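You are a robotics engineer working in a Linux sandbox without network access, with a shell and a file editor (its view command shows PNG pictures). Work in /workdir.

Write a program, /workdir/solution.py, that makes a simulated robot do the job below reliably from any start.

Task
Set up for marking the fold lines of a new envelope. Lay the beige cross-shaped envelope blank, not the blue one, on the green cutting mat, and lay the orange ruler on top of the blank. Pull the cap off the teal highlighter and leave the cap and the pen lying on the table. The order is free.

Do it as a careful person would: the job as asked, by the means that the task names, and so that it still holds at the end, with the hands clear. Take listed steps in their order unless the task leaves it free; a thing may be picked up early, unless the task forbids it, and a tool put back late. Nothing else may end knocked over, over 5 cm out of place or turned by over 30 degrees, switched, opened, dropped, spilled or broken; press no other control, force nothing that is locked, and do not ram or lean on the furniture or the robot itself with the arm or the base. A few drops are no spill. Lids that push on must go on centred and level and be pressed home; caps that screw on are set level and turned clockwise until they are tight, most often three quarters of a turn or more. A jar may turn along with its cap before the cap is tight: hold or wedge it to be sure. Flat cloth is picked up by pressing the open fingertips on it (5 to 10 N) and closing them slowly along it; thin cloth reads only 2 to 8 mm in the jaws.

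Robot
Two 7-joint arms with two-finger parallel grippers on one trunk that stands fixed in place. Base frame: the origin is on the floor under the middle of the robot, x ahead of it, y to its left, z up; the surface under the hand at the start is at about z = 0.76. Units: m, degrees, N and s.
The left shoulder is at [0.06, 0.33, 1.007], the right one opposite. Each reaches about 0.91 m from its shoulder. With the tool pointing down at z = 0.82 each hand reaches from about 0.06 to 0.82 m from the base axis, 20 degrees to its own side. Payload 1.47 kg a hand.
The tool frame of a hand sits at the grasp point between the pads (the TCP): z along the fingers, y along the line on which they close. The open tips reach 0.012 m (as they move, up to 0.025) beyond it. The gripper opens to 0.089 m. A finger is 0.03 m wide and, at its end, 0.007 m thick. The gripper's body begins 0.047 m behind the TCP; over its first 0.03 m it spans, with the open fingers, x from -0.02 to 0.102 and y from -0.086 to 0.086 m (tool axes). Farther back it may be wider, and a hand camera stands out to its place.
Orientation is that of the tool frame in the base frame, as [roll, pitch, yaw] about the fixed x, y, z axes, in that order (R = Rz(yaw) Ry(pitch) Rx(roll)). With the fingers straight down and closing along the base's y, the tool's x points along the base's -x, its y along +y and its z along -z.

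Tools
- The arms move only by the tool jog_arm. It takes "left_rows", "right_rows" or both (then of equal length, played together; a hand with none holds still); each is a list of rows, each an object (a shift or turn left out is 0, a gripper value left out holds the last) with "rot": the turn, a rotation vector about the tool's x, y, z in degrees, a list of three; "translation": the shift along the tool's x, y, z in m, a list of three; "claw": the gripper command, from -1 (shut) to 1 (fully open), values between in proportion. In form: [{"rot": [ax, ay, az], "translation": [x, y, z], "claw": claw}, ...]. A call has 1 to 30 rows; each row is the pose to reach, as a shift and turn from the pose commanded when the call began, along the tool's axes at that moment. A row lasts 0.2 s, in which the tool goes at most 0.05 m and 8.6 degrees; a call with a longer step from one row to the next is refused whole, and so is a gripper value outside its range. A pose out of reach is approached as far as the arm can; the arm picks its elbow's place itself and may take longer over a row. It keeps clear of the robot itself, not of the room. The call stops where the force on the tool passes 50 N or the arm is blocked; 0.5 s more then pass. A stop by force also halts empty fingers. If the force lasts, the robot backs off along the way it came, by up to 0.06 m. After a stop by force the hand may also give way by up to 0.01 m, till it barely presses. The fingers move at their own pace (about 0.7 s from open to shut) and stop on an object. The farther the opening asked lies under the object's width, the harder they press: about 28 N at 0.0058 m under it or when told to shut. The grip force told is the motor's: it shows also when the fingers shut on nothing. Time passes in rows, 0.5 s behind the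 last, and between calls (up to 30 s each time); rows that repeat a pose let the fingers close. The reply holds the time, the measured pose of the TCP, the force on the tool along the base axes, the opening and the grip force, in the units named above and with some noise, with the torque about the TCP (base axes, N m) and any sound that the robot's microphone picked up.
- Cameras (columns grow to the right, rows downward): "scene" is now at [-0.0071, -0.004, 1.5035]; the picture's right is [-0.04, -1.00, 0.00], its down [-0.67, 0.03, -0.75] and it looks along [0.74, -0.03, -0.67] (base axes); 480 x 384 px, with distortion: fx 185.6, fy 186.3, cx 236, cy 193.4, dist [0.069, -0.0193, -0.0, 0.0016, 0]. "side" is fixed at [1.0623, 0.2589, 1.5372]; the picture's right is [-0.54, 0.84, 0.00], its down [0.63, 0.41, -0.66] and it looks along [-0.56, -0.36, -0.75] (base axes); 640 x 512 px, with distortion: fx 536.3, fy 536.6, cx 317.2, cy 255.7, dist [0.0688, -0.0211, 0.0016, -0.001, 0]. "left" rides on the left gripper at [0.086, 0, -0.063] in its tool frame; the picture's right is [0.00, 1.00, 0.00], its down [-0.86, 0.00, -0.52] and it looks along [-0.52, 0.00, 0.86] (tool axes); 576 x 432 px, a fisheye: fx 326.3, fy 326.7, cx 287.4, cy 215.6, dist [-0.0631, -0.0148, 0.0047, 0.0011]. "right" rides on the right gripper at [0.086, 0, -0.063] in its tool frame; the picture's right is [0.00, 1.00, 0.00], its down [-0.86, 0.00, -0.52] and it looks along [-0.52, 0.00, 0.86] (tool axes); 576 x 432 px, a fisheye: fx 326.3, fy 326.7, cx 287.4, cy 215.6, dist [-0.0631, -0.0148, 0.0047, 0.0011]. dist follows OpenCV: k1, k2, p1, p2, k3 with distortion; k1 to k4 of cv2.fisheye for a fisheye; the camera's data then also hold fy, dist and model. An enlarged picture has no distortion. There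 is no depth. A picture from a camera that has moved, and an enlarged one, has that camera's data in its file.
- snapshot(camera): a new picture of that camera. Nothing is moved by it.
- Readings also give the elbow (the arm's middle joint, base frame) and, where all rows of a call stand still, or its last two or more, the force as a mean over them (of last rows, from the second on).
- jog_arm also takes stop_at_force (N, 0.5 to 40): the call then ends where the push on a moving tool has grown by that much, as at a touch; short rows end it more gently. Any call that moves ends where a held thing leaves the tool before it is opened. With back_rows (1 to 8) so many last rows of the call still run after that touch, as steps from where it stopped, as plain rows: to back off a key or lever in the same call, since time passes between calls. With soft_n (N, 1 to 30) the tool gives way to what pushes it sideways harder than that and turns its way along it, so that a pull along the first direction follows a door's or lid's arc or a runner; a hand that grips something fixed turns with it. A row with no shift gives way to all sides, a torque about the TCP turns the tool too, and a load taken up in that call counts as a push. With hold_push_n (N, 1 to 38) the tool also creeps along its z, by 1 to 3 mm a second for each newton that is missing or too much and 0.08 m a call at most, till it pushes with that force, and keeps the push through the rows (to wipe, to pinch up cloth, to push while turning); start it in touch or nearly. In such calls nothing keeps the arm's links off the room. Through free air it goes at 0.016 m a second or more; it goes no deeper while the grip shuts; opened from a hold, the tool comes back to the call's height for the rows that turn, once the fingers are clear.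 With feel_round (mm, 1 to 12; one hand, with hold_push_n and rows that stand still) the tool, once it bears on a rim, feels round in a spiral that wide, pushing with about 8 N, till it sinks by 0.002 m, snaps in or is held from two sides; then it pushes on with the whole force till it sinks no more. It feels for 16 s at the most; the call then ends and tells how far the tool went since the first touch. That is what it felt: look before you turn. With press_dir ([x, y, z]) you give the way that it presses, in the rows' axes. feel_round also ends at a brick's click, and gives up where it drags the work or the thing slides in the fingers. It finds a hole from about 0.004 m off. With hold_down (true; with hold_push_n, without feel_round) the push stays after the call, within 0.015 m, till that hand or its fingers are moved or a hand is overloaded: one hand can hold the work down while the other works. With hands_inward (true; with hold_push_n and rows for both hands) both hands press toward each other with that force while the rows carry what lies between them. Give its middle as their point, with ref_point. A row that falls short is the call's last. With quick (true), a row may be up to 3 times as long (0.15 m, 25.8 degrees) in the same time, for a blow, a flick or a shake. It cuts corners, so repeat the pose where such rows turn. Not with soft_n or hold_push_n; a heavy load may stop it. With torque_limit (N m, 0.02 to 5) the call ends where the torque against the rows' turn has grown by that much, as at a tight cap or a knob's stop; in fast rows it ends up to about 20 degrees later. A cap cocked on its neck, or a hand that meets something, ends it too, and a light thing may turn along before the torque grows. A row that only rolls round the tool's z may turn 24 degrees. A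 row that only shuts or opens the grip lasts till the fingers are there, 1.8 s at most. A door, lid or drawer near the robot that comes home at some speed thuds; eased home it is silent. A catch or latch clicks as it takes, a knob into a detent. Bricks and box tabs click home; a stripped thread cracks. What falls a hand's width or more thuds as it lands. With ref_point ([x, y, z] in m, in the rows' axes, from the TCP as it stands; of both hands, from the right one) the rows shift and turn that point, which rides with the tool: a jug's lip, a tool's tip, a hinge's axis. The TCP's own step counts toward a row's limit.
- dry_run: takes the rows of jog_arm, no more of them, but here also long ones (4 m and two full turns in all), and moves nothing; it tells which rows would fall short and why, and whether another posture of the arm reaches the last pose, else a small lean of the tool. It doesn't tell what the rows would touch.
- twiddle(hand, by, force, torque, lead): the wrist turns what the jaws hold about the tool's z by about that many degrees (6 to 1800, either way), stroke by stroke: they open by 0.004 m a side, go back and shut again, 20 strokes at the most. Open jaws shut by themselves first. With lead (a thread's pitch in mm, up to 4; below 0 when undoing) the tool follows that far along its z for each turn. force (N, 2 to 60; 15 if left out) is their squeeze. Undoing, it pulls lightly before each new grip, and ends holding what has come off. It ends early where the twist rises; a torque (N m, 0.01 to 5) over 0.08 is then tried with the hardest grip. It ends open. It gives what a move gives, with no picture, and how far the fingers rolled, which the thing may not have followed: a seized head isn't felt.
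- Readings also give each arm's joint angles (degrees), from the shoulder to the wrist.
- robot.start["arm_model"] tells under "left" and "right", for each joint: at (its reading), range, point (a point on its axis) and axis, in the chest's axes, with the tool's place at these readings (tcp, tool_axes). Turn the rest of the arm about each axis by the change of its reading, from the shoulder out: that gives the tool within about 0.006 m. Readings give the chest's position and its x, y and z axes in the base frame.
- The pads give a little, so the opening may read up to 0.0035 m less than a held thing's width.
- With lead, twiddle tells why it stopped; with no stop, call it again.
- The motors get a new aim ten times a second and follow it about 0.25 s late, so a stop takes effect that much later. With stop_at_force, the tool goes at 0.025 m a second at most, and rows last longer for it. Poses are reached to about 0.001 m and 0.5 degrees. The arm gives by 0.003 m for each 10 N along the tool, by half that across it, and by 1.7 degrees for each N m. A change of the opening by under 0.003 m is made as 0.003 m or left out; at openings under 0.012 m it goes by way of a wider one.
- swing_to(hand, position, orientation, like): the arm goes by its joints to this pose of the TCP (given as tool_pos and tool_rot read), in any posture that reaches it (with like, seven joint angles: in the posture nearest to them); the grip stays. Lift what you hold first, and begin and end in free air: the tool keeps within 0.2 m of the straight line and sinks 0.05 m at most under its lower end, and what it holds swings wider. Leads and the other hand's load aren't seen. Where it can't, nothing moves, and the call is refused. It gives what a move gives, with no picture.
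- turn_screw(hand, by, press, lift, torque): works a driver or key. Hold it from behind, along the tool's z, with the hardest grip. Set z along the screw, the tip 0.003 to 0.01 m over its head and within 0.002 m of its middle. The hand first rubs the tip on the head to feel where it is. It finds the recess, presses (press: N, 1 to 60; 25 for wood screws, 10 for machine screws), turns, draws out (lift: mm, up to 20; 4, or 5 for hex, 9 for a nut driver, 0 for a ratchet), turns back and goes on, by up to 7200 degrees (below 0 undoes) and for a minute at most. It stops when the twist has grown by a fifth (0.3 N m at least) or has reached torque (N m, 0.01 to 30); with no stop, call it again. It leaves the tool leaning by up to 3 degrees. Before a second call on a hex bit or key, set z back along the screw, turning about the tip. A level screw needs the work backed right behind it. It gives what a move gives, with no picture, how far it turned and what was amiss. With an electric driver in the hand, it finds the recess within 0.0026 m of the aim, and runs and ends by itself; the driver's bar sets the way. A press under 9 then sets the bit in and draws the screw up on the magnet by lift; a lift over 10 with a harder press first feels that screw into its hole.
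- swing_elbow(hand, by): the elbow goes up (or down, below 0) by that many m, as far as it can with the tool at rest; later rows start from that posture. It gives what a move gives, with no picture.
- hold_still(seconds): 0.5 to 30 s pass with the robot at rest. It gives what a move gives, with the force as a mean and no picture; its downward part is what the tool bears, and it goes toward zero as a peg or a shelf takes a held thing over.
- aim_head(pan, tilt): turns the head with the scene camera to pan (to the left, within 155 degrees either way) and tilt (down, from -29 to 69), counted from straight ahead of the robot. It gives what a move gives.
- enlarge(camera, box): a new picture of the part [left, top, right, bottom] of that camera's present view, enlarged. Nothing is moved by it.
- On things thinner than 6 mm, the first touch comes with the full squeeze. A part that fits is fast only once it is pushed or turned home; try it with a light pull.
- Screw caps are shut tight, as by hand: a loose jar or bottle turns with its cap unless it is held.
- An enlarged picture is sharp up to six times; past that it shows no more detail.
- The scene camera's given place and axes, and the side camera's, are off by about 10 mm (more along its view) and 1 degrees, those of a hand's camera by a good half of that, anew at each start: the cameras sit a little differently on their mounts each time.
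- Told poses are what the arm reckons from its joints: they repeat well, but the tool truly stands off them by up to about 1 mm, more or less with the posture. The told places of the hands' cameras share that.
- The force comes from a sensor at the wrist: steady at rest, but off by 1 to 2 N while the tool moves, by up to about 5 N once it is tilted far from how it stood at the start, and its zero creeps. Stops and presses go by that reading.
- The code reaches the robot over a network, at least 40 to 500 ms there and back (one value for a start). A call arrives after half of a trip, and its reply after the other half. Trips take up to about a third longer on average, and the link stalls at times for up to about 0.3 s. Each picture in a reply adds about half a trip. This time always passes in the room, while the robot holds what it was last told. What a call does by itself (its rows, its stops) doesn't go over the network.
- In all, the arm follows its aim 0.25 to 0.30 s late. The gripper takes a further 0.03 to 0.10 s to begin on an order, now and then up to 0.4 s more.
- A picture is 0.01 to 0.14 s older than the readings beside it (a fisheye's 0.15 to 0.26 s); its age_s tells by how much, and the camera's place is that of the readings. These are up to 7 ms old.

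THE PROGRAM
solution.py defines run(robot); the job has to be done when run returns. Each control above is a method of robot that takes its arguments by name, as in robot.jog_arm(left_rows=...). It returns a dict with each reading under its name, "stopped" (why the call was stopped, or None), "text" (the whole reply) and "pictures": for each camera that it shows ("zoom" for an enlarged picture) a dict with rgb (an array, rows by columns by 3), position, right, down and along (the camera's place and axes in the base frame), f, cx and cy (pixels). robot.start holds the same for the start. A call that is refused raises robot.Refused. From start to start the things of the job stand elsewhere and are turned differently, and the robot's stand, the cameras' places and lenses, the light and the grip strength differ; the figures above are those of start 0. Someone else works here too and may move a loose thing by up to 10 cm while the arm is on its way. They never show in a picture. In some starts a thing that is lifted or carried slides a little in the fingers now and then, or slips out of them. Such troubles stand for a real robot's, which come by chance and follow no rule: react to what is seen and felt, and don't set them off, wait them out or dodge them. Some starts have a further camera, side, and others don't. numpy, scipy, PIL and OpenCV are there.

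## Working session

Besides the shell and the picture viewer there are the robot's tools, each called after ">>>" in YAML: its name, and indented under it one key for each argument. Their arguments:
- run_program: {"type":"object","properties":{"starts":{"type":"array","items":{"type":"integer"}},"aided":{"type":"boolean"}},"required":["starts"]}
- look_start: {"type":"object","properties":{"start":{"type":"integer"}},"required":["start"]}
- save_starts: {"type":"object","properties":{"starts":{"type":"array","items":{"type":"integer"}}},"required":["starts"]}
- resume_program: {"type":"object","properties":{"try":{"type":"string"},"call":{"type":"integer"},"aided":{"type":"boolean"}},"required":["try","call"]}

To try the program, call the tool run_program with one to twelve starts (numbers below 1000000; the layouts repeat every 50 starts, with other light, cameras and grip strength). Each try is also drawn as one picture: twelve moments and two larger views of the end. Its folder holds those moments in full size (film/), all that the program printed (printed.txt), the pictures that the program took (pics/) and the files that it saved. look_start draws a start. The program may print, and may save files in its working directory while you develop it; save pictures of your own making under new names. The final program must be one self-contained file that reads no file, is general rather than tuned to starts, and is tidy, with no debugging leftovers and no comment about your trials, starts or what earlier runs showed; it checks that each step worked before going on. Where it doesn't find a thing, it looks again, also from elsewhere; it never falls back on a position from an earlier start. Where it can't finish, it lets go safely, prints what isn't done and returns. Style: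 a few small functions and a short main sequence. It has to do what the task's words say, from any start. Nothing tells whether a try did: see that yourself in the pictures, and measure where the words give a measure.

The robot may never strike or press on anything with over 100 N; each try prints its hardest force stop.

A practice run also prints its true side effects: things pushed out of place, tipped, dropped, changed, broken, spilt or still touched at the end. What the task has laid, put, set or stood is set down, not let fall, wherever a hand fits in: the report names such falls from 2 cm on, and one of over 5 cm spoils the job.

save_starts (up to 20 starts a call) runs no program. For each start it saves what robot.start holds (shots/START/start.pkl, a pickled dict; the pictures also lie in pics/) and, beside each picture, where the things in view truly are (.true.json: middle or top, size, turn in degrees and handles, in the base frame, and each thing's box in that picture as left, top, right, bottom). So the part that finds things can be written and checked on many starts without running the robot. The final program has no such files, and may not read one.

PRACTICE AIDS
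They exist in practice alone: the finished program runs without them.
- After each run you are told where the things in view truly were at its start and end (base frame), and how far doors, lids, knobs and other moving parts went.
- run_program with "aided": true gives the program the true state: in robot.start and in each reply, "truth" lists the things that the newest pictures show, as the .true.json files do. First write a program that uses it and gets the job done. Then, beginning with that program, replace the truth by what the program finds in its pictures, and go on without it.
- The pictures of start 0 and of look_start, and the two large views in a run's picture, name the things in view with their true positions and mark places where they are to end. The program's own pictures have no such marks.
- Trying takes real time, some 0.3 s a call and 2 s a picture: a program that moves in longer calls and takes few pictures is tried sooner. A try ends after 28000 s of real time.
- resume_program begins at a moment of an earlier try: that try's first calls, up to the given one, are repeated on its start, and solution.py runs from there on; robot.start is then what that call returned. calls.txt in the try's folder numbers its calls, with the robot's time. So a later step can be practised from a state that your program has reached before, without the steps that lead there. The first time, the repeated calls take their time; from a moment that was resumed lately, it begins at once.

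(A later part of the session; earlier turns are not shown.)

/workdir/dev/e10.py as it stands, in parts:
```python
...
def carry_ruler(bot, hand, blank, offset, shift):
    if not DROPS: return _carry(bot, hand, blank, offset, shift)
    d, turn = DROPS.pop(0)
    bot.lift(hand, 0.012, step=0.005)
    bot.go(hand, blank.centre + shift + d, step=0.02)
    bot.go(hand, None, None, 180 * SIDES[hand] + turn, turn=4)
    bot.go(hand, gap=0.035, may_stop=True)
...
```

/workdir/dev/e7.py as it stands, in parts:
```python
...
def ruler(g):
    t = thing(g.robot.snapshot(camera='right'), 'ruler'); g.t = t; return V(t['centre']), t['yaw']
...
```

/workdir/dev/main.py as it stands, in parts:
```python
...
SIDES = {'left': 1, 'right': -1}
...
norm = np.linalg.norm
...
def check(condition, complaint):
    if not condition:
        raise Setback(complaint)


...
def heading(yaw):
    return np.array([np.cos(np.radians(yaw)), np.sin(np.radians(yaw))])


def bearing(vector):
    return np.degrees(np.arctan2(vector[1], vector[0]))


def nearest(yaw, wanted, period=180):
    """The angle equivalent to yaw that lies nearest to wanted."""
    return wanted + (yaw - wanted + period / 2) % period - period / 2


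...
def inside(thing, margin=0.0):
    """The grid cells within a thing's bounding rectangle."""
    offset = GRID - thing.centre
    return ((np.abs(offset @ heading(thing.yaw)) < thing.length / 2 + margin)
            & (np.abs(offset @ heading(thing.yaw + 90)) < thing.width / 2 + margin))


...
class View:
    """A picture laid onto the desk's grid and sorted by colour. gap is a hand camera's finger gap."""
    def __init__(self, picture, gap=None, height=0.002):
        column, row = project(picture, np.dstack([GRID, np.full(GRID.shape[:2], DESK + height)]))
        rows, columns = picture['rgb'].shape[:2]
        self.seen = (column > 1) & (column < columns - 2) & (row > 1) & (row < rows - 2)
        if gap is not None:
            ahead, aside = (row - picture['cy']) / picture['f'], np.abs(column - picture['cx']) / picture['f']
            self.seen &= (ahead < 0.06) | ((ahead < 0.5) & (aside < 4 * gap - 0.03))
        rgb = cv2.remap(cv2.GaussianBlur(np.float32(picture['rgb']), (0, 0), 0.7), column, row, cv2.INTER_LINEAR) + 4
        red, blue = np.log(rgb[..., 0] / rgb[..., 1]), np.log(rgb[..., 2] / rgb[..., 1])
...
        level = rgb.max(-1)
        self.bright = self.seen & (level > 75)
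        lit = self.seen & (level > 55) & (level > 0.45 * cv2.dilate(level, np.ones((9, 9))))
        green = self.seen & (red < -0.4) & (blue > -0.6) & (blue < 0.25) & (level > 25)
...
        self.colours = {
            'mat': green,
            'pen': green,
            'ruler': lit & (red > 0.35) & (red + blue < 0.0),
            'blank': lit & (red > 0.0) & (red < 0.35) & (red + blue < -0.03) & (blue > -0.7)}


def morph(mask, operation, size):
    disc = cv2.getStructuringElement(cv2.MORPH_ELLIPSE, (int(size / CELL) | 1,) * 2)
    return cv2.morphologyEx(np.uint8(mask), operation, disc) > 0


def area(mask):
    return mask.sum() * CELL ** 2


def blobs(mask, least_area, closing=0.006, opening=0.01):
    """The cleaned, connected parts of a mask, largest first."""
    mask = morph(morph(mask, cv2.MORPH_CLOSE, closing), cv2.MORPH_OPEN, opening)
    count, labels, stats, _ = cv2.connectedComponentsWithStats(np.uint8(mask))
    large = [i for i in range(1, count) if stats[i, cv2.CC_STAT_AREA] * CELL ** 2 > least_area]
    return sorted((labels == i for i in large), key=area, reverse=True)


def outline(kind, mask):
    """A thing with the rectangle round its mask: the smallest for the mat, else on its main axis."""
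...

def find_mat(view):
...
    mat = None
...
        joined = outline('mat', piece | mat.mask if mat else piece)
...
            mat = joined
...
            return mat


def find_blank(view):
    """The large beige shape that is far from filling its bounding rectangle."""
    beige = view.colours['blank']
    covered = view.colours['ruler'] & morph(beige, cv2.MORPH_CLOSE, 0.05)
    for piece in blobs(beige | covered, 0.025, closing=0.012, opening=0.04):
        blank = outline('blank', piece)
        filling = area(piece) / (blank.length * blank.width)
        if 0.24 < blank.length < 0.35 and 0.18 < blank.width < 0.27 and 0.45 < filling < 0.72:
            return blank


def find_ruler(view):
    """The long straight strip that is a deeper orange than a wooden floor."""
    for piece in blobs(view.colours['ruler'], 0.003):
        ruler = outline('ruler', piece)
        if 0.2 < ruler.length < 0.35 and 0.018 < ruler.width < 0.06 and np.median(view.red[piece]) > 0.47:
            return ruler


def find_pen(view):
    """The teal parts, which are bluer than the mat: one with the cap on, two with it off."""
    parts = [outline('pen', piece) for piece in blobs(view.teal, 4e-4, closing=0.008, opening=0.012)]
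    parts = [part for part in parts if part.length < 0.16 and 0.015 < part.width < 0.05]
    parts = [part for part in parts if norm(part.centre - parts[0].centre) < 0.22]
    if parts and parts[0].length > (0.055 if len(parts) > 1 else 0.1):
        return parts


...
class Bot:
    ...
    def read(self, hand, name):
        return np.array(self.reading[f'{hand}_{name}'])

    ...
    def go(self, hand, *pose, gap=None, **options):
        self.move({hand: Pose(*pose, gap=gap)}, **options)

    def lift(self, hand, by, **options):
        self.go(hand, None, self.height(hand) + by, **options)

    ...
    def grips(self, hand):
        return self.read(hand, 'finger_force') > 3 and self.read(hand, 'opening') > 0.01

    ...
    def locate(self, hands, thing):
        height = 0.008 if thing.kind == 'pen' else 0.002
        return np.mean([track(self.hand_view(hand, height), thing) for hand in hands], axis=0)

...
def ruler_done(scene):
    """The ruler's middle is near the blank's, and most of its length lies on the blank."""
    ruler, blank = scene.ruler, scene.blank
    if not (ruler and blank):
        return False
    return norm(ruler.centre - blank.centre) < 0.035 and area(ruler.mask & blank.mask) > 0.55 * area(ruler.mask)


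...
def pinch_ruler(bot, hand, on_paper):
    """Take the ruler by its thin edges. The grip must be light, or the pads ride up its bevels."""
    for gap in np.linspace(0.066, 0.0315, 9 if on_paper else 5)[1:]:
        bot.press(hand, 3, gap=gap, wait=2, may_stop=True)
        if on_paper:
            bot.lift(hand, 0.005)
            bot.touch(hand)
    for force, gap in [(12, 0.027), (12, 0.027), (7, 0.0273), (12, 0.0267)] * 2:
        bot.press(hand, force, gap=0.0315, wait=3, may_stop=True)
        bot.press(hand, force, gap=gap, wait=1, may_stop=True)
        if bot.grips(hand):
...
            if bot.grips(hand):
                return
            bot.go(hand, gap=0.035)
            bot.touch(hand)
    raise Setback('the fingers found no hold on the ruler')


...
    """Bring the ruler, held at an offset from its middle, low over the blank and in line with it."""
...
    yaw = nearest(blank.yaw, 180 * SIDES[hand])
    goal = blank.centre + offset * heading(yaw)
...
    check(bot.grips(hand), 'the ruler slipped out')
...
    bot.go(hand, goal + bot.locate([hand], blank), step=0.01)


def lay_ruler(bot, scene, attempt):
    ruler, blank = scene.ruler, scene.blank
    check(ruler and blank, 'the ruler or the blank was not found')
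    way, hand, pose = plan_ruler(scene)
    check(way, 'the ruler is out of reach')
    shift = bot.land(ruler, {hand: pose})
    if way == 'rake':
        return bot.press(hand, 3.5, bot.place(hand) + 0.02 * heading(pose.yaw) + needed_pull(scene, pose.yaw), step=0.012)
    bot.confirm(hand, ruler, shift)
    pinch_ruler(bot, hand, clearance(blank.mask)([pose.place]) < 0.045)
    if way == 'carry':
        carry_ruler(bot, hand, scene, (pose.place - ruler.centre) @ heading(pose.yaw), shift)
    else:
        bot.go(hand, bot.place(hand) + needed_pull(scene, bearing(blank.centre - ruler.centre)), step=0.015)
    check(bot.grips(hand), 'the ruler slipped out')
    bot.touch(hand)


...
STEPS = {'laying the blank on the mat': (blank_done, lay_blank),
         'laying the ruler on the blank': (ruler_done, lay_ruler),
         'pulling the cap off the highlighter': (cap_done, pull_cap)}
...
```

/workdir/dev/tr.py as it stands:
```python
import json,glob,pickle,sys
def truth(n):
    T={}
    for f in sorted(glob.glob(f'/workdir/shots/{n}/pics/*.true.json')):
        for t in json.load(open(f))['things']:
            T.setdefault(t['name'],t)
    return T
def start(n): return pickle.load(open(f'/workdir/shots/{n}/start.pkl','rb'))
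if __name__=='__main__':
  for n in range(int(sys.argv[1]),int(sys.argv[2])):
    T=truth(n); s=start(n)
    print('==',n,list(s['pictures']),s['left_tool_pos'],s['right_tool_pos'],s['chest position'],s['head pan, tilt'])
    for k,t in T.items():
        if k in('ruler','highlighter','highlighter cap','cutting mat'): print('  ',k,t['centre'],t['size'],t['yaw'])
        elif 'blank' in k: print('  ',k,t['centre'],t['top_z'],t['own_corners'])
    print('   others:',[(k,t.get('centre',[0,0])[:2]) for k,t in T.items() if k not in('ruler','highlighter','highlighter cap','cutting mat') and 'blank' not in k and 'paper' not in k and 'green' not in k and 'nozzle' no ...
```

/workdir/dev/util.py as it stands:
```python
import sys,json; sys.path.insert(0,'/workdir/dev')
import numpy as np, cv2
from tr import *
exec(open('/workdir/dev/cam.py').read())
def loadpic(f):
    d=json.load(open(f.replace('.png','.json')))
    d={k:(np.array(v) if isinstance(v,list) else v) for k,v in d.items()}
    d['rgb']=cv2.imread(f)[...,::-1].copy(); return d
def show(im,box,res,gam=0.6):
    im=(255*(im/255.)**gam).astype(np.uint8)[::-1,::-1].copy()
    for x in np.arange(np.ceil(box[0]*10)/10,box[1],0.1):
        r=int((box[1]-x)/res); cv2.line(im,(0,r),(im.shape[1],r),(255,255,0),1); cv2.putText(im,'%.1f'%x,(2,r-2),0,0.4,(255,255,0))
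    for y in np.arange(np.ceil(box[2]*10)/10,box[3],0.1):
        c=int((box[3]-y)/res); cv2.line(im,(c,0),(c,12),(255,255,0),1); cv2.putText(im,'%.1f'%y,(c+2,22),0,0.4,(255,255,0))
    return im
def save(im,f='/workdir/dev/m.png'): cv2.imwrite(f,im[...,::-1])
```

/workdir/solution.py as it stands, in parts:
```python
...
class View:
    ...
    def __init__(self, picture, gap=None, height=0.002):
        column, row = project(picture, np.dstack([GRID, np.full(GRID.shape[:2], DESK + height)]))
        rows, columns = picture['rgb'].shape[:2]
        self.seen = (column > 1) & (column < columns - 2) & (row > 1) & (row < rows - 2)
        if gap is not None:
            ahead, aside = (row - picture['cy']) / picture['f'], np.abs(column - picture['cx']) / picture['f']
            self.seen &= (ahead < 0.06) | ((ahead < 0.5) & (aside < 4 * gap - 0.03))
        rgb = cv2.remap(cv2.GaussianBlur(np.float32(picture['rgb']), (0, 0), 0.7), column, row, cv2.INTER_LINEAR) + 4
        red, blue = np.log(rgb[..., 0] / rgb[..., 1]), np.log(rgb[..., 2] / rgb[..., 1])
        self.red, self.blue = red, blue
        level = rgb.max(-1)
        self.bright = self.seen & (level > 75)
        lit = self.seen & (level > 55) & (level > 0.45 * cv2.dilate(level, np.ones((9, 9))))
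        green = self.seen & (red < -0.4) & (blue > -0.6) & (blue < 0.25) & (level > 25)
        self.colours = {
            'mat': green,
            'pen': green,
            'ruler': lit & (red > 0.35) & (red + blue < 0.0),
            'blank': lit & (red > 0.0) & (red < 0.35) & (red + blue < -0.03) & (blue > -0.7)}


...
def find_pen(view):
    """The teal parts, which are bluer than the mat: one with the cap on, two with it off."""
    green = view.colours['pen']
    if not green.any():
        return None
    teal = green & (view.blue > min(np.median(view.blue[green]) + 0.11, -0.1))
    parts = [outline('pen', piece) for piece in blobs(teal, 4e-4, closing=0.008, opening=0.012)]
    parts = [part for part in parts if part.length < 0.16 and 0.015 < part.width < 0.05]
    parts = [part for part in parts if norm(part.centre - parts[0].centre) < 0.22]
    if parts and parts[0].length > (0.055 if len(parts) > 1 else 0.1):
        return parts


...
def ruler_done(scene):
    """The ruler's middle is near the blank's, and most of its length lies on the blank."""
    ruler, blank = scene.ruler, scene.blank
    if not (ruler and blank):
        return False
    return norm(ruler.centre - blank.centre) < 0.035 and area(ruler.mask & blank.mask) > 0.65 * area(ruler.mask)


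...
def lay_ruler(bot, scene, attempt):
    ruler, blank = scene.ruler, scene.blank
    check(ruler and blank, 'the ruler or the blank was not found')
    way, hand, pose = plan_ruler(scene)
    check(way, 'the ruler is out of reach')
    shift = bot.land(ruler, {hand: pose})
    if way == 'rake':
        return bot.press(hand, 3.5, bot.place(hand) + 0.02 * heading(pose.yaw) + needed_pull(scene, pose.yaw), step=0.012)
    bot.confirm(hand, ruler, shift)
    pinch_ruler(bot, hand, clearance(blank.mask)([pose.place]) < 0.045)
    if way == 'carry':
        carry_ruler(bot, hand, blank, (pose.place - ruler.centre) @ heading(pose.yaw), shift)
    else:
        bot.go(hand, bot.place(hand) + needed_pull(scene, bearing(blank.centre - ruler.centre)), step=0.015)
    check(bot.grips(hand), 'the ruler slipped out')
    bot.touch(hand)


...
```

```bash
cd /workdir; python - <<'EOF'
s = open('dev/main.py').read()
def rep(a, b):
    global s
    assert s.count(a) == 1, a
    s = s.replace(a, b)
rep('''        self.colours = {
            'mat': green,''', '''        self.teal = green & (blue > (min(np.median(blue[green]) + 0.11, -0.1) if green.any() else 0))
        self.colours = {
            'mat': green,''')
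rep("        self.red, self.blue = red, blue\n", "        self.red = red\n")
a = s.index("def find_mat(view):"); b = s.index("def find_blank(view):")
s = s[:a] + '''def find_mat(view):
    """The green pieces that make a rectangle with no bare desk in it; the blank may hide much of it."""
    mat = None
    for piece in blobs(view.colours['mat'], 4e-4):
        joined = outline('mat', piece | mat.mask if mat else piece)
        if view.teal[piece].mean() < 0.5 and joined.length < 0.33 and joined.width < 0.25:
            mat = joined
    if mat and mat.length > 0.27 and mat.width > 0.19:
        covered = morph(view.colours['mat'] | view.colours['blank'] | view.colours['ruler'], cv2.MORPH_CLOSE, 0.012)
        if covered[inside(mat, -0.008)].mean() > 0.93:
            return mat


''' + s[b:]
rep('''    green = view.colours['pen']
    if not green.any():
        return None
    teal = green & (view.blue > min(np.median(view.blue[green]) + 0.11, -0.1))
    parts = [outline('pen', piece) for piece in blobs(teal, 4e-4''', '''    parts = [outline('pen', piece) for piece in blobs(view.teal, 4e-4''')
rep('''            bot.lift(hand, 0.012, step=0.005)
            if bot.grips(hand):''', '''            bot.lift(hand, 0.012, step=0.005, may_stop=True)
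            if bot.grips(hand):''')
a = s.index("def carry_ruler("); b = s.index("def lay_ruler(")
s = s[:a] + '''def carry_ruler(bot, hand, scene, offset, shift):
    """Bring the ruler, held at an offset from its middle, low over the blank and in line with it."""
    blank = scene.blank
    yaw = nearest(blank.yaw, 180 * SIDES[hand])
    goal = blank.centre + offset * heading(yaw)
    off_pen = 0.04 * heading(bearing(blank.centre - scene.pen[0].centre)) if scene.pen else 0
    bot.lift(hand, 0.015, step=0.005)
    bot.go(hand, goal + shift + off_pen, step=0.02)
    check(bot.grips(hand), 'the ruler slipped out')
    bot.go(hand, goal + shift, None, yaw, turn=4)
    bot.go(hand, goal + bot.locate([hand], blank), step=0.01)


''' + s[b:]
rep("carry_ruler(bot, hand, blank, (pose", "carry_ruler(bot, hand, scene, (pose")
rep("> 0.65 * area(ruler.mask)", "> 0.55 * area(ruler.mask)")
open('dev/main.py', 'w').write(s)
EOF
cat > dev/t5.py <<'EOF'
import sys,glob; sys.path.insert(0,'/workdir/dev')
from vis import *
for d in sys.argv[1:]:
    out=[]
    for f in sorted(glob.glob(d+'/pics/*zoom.png')):
        v=View(loadpic(f)); p=find_pen(v) or []; b=find_blank(v); r=find_ruler(v); m=find_mat(v)
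        c=0
        if m: c=morph(v.colours['mat'] | v.colours['blank'] | v.colours['ruler'], cv2.MORPH_CLOSE, 0.012)[inside(m,-.008)].mean()
        out.append(('%d,%d:%d'%(*(1000*m.centre),100*c) if m else 'M-')+('' if b else 'B-')+('' if r else 'R-')+('' if p else 'P-'))
    print(d[5:],' '.join(out))
EOF
python dev/t5.py runs/016* runs/023* runs/026*
python - <<'EOF'
import sys; sys.path.insert(0,'/workdir/dev')
from vis import *
bad=[]
for n in range(40):
    T=truth(n); v=View(start(n)['pictures']['scene']); m=find_mat(v)
    if not m: bad.append(n)
    elif 'green mat' in T and norm(m.centre-T['green mat']['top'][:2])>.04: print('wrong',n,m.centre)
print('no mat in the start picture (arms in view):',bad)
EOF
```

```text
016_start0 489,0:100 489,0:100B- 489,0:100 489,0:100 489,0:100 489,0:100 489,0:100 489,0:100 489,0:100 490,0:99 490,0:99
016_start24 450,23:100 450,23:100 450,22:100 450,23:100 450,23:100 450,23:100 450,23:100 450,23:100 450,23:100 450,23:100
016_start8 411,-14:100 411,-15:100 411,-15:100 411,-14:100 411,-14:100 411,-14:100
023_start1 448,61:100 448,61:100B- 449,60:100 449,61:100 448,61:100 449,61:100 449,61:100
023_start13 442,61:100 442,61:100B- 442,59:100 442,61:100 442,60:100 442,61:100 442,61:100
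023_start25 447,52:100 447,51:100B- 446,50:100 447,52:100 447,52:100 447,52:100 447,52:100 447,52:100 447,52:100 447,52:100
023_start5 440,33:100 439,33:100B- 439,33:100 439,32:100B- 439,32:100 439,33:100 439,33:100 440,33:100 440,33:100
026_start13 442,61:100 442,60:100 442,60:100 442,60:100 442,61:100 M-B-R- 442,62:100 443,61:100 442,63:100 441,74:100B-R- 437,97:100 425,175:100 425,175:100 425,175:100
no mat in the start picture (arms in view): []
```

```bash
cd /workdir; cat > dev/e10.py <<'EOF'

_carry, DROPS = carry_ruler, [((0.06, -0.07), 50), ((0.02, -0.05), 10)]
def carry_ruler(bot, hand, scene, offset, shift):
    if not DROPS: return _carry(bot, hand, scene, offset, shift)
    d, turn = DROPS.pop(0)
    bot.lift(hand, 0.015, step=0.005)
    bot.go(hand, scene.blank.centre + shift + d, None, 180 * SIDES[hand] + turn, step=0.02, turn=4)
    bot.go(hand, gap=0.035, may_stop=True)
_p2 = pinch_ruler
def pinch_ruler(bot, hand, p):
    print(' paper' if p else ' bare', end='')
    try: _p2(bot, hand, p)
    finally: bot.robot.snapshot(camera=hand)
del STEPS['pulling the cap off the highlighter']
EOF
cat dev/main.py dev/dbg.py dev/e10.py > solution.py
```

```text
(no output)
```

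>>> resume_program:
  try: "023_start13"
  call: 50
  aided: true

```text
start 13: the program ran to its end; ended at 370 s after 203 calls; force stops 0; side effects: none; picture: runs/027_start13/film.png
truly, at the start (base frame, m): envelope blank middle [0.454, 0.317, 0.761], its own corners [[0.325, 0.388, 0.76], [0.307, 0.304, 0.76], [0.592, 0.25, 0.765], [0.607, 0.322, 0.765]], 100% lying open; green mat top [0.45, 0.051, 0.762], turned 0.0 degrees; ruler middle [0.793, -0.037, 0.761], turned 73.0 degrees; highlighter middle [0.42, -0.18, 0.768], turned -89.0 degrees; highlighter cap middle [0.419, -0.133, 0.769], turned 91.0 degrees; glue nozzle middle [0.733, -0.29, 0.935], turned to 0.0 degrees (shut 0.0, open 180.0); finished envelope middle [0.617, -0.391, 0.761], its own corners [[0.505, -0.356, 0.76], [0.511, -0.442, 0.76], [0.594, -0.43, 0.761], [0.589, -0.356, 0.761]], 52% lying open; glue bottle middle [0.733, -0.29, 0.842], turned -90.0 degrees; right table drawer middle [0.437, -0.32, 0.664], slid to 0.0 (shut 0.0, open 0.31); cutting mat middle [0.45, 0.05, 0.761], turned 0.0 degrees; invitation card middle [0.62, -0.54, 0.76], its own corners [[0.573, -0.486, 0.76], [0.563, -0.583, 0.76], [0.666, -0.594, 0.76], [0.677, -0.497, 0.76]], 100% lying open; bone folder middle [0.825, -0.325, 0.763], turned -8.0 degrees; long thin paper wedge middle [0.697, 0.219, 0.76], its own corners [[0.653, 0.242, 0.76], [0.649, 0.229, 0.76], [0.744, 0.201, 0.76], [0.743, 0.205, 0.76]], 100% lying open; long wide paper wedge middle [0.71, 0.226, 0.76], its own corners [[0.666, 0.258, 0.761], [0.653, 0.244, 0.76], [0.76, 0.201, 0.761], [0.666, 0.258, 0.761]], 100% lying open; pencil middle [0.84, -0.382, 0.764], turned -4.0 degrees; paper scrap middle [0.729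, 0.242, 0.76], its own corners [[0.722, 0.246, 0.76], [0.714, 0.237, 0.76], [0.74, 0.243, 0.76], [0.74, 0.243, 0.76]], 100% lying open
truly, at the end (base frame, m): envelope blank middle [0.463, 0.049, 0.763], its own corners [[0.321, 0.091, 0.763], [0.322, 0.004, 0.763], [0.611, 0.012, 0.763], [0.612, 0.085, 0.763]], 100% lying open; green mat top [0.454, 0.05, 0.762], turned 0.0 degrees; ruler middle [0.476, 0.05, 0.765], turned 1.0 degrees; highlighter middle [0.408, -0.18, 0.768], turned -172.0 degrees; left table drawer middle [0.437, 0.42, 0.664], slid to 0.0 (shut 0.0, open 0.31); invitation card middle [0.62, -0.54, 0.76], its own corners [[0.573, -0.486, 0.76], [0.563, -0.583, 0.76], [0.666, -0.594, 0.76], [0.677, -0.497, 0.76]], 100% lying open; finished envelope middle [0.617, -0.391, 0.761], its own corners [[0.505, -0.356, 0.76], [0.511, -0.442, 0.76], [0.594, -0.43, 0.761], [0.589, -0.356, 0.761]], 52% lying open; right table drawer middle [0.437, -0.32, 0.664], slid to 0.0 (shut 0.0, open 0.31); letter middle [0.66, 0.55, 0.76], its own corners [[0.551, 0.593, 0.76], [0.56, 0.488, 0.76], [0.769, 0.507, 0.76], [0.76, 0.611, 0.76]], 100% lying open; blank paper label middle [0.63, -0.65, 0.76], its own corners [[0.597, -0.662, 0.76], [0.656, -0.673, 0.76], [0.662, -0.638, 0.76], [0.603, -0.628, 0.76]], 100% lying open; highlighter cap middle [0.391, -0.136, 0.769], turned 110.0 degrees; glue nozzle middle [0.733, -0.29, 0.935], turned to 0.0 degrees (shut 0.0, open 180.0)
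truly, parts that move: glue nozzle turns from 0 (shut) to 180 (open) degrees: 0 at the start, 0 to 0 on the way, 0 at the end; right table drawer slides from 0 (shut) to 310 (open) mm: 0 at the start, 0 to 0 on the way, 0 at the end; left table drawer slides from 0 (shut) to 310 (open) mm: 0 at the start, 0 to 0 on the way, 0 at the end; ink pad lid turns from 0 (shut) to 125 (open) degrees: -0 at the start, -0 to -0 on the way, -0 at the end

t86 m443,61,1 b445,58,1 r746,-9,73 p417,-164,-88
  land {'r': ([0, 0], -107, -40)} r[6, -12]e[0, 4] r[6, -16]e[0, 0] bare pinch 10s 3.7Setback while laying the ruler on the blank: the ruler slipped out

t128 m443,61,1 b445,57,-3 r507,-15,52 p403,-164,-69
  land {'r': ([0, 0], -128, -40)} r[8, -4]e[7, 7] r[6, -8]e[4, 3] paperSetback while laying the ruler on the blank: the fingers found no hold on the ruler

t201 m446,60,1 b460,32,11 r514,-4,46 p403,-164,-68
  land {'l': ([-30, 63], 281, 0)} b[6, -10]e[3, 1] b[6, -8]e[3, 3]
t219 m447,60,1 b447,62,1 r494,15,39 p402,-163,-68
  land {'r': ([0, 0], -141, -40)} r[8, -8]e[5, 3] r[6, -10]e[3, 0] paper pinch 39s 3.1Setback while laying the ruler on the blank: the ruler slipped out

t288 m446,60,1 b458,60,1 r472,17,10 p402,-163,-68
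  land {'r': ([0, 0], -170, -40)} r[16, -8]e[13, 4] r[10, -10]e[6, 2] paper pinch 54s 3.8 b[22, -12]e[15, 0]
t368 m447,60,1 b460,60,1 r474,62,2 p402,-164,-68
All done.
```

```bash
cd /workdir; cat dev/main.py dev/dbg.py > solution.py
```

```text
(no output)
```

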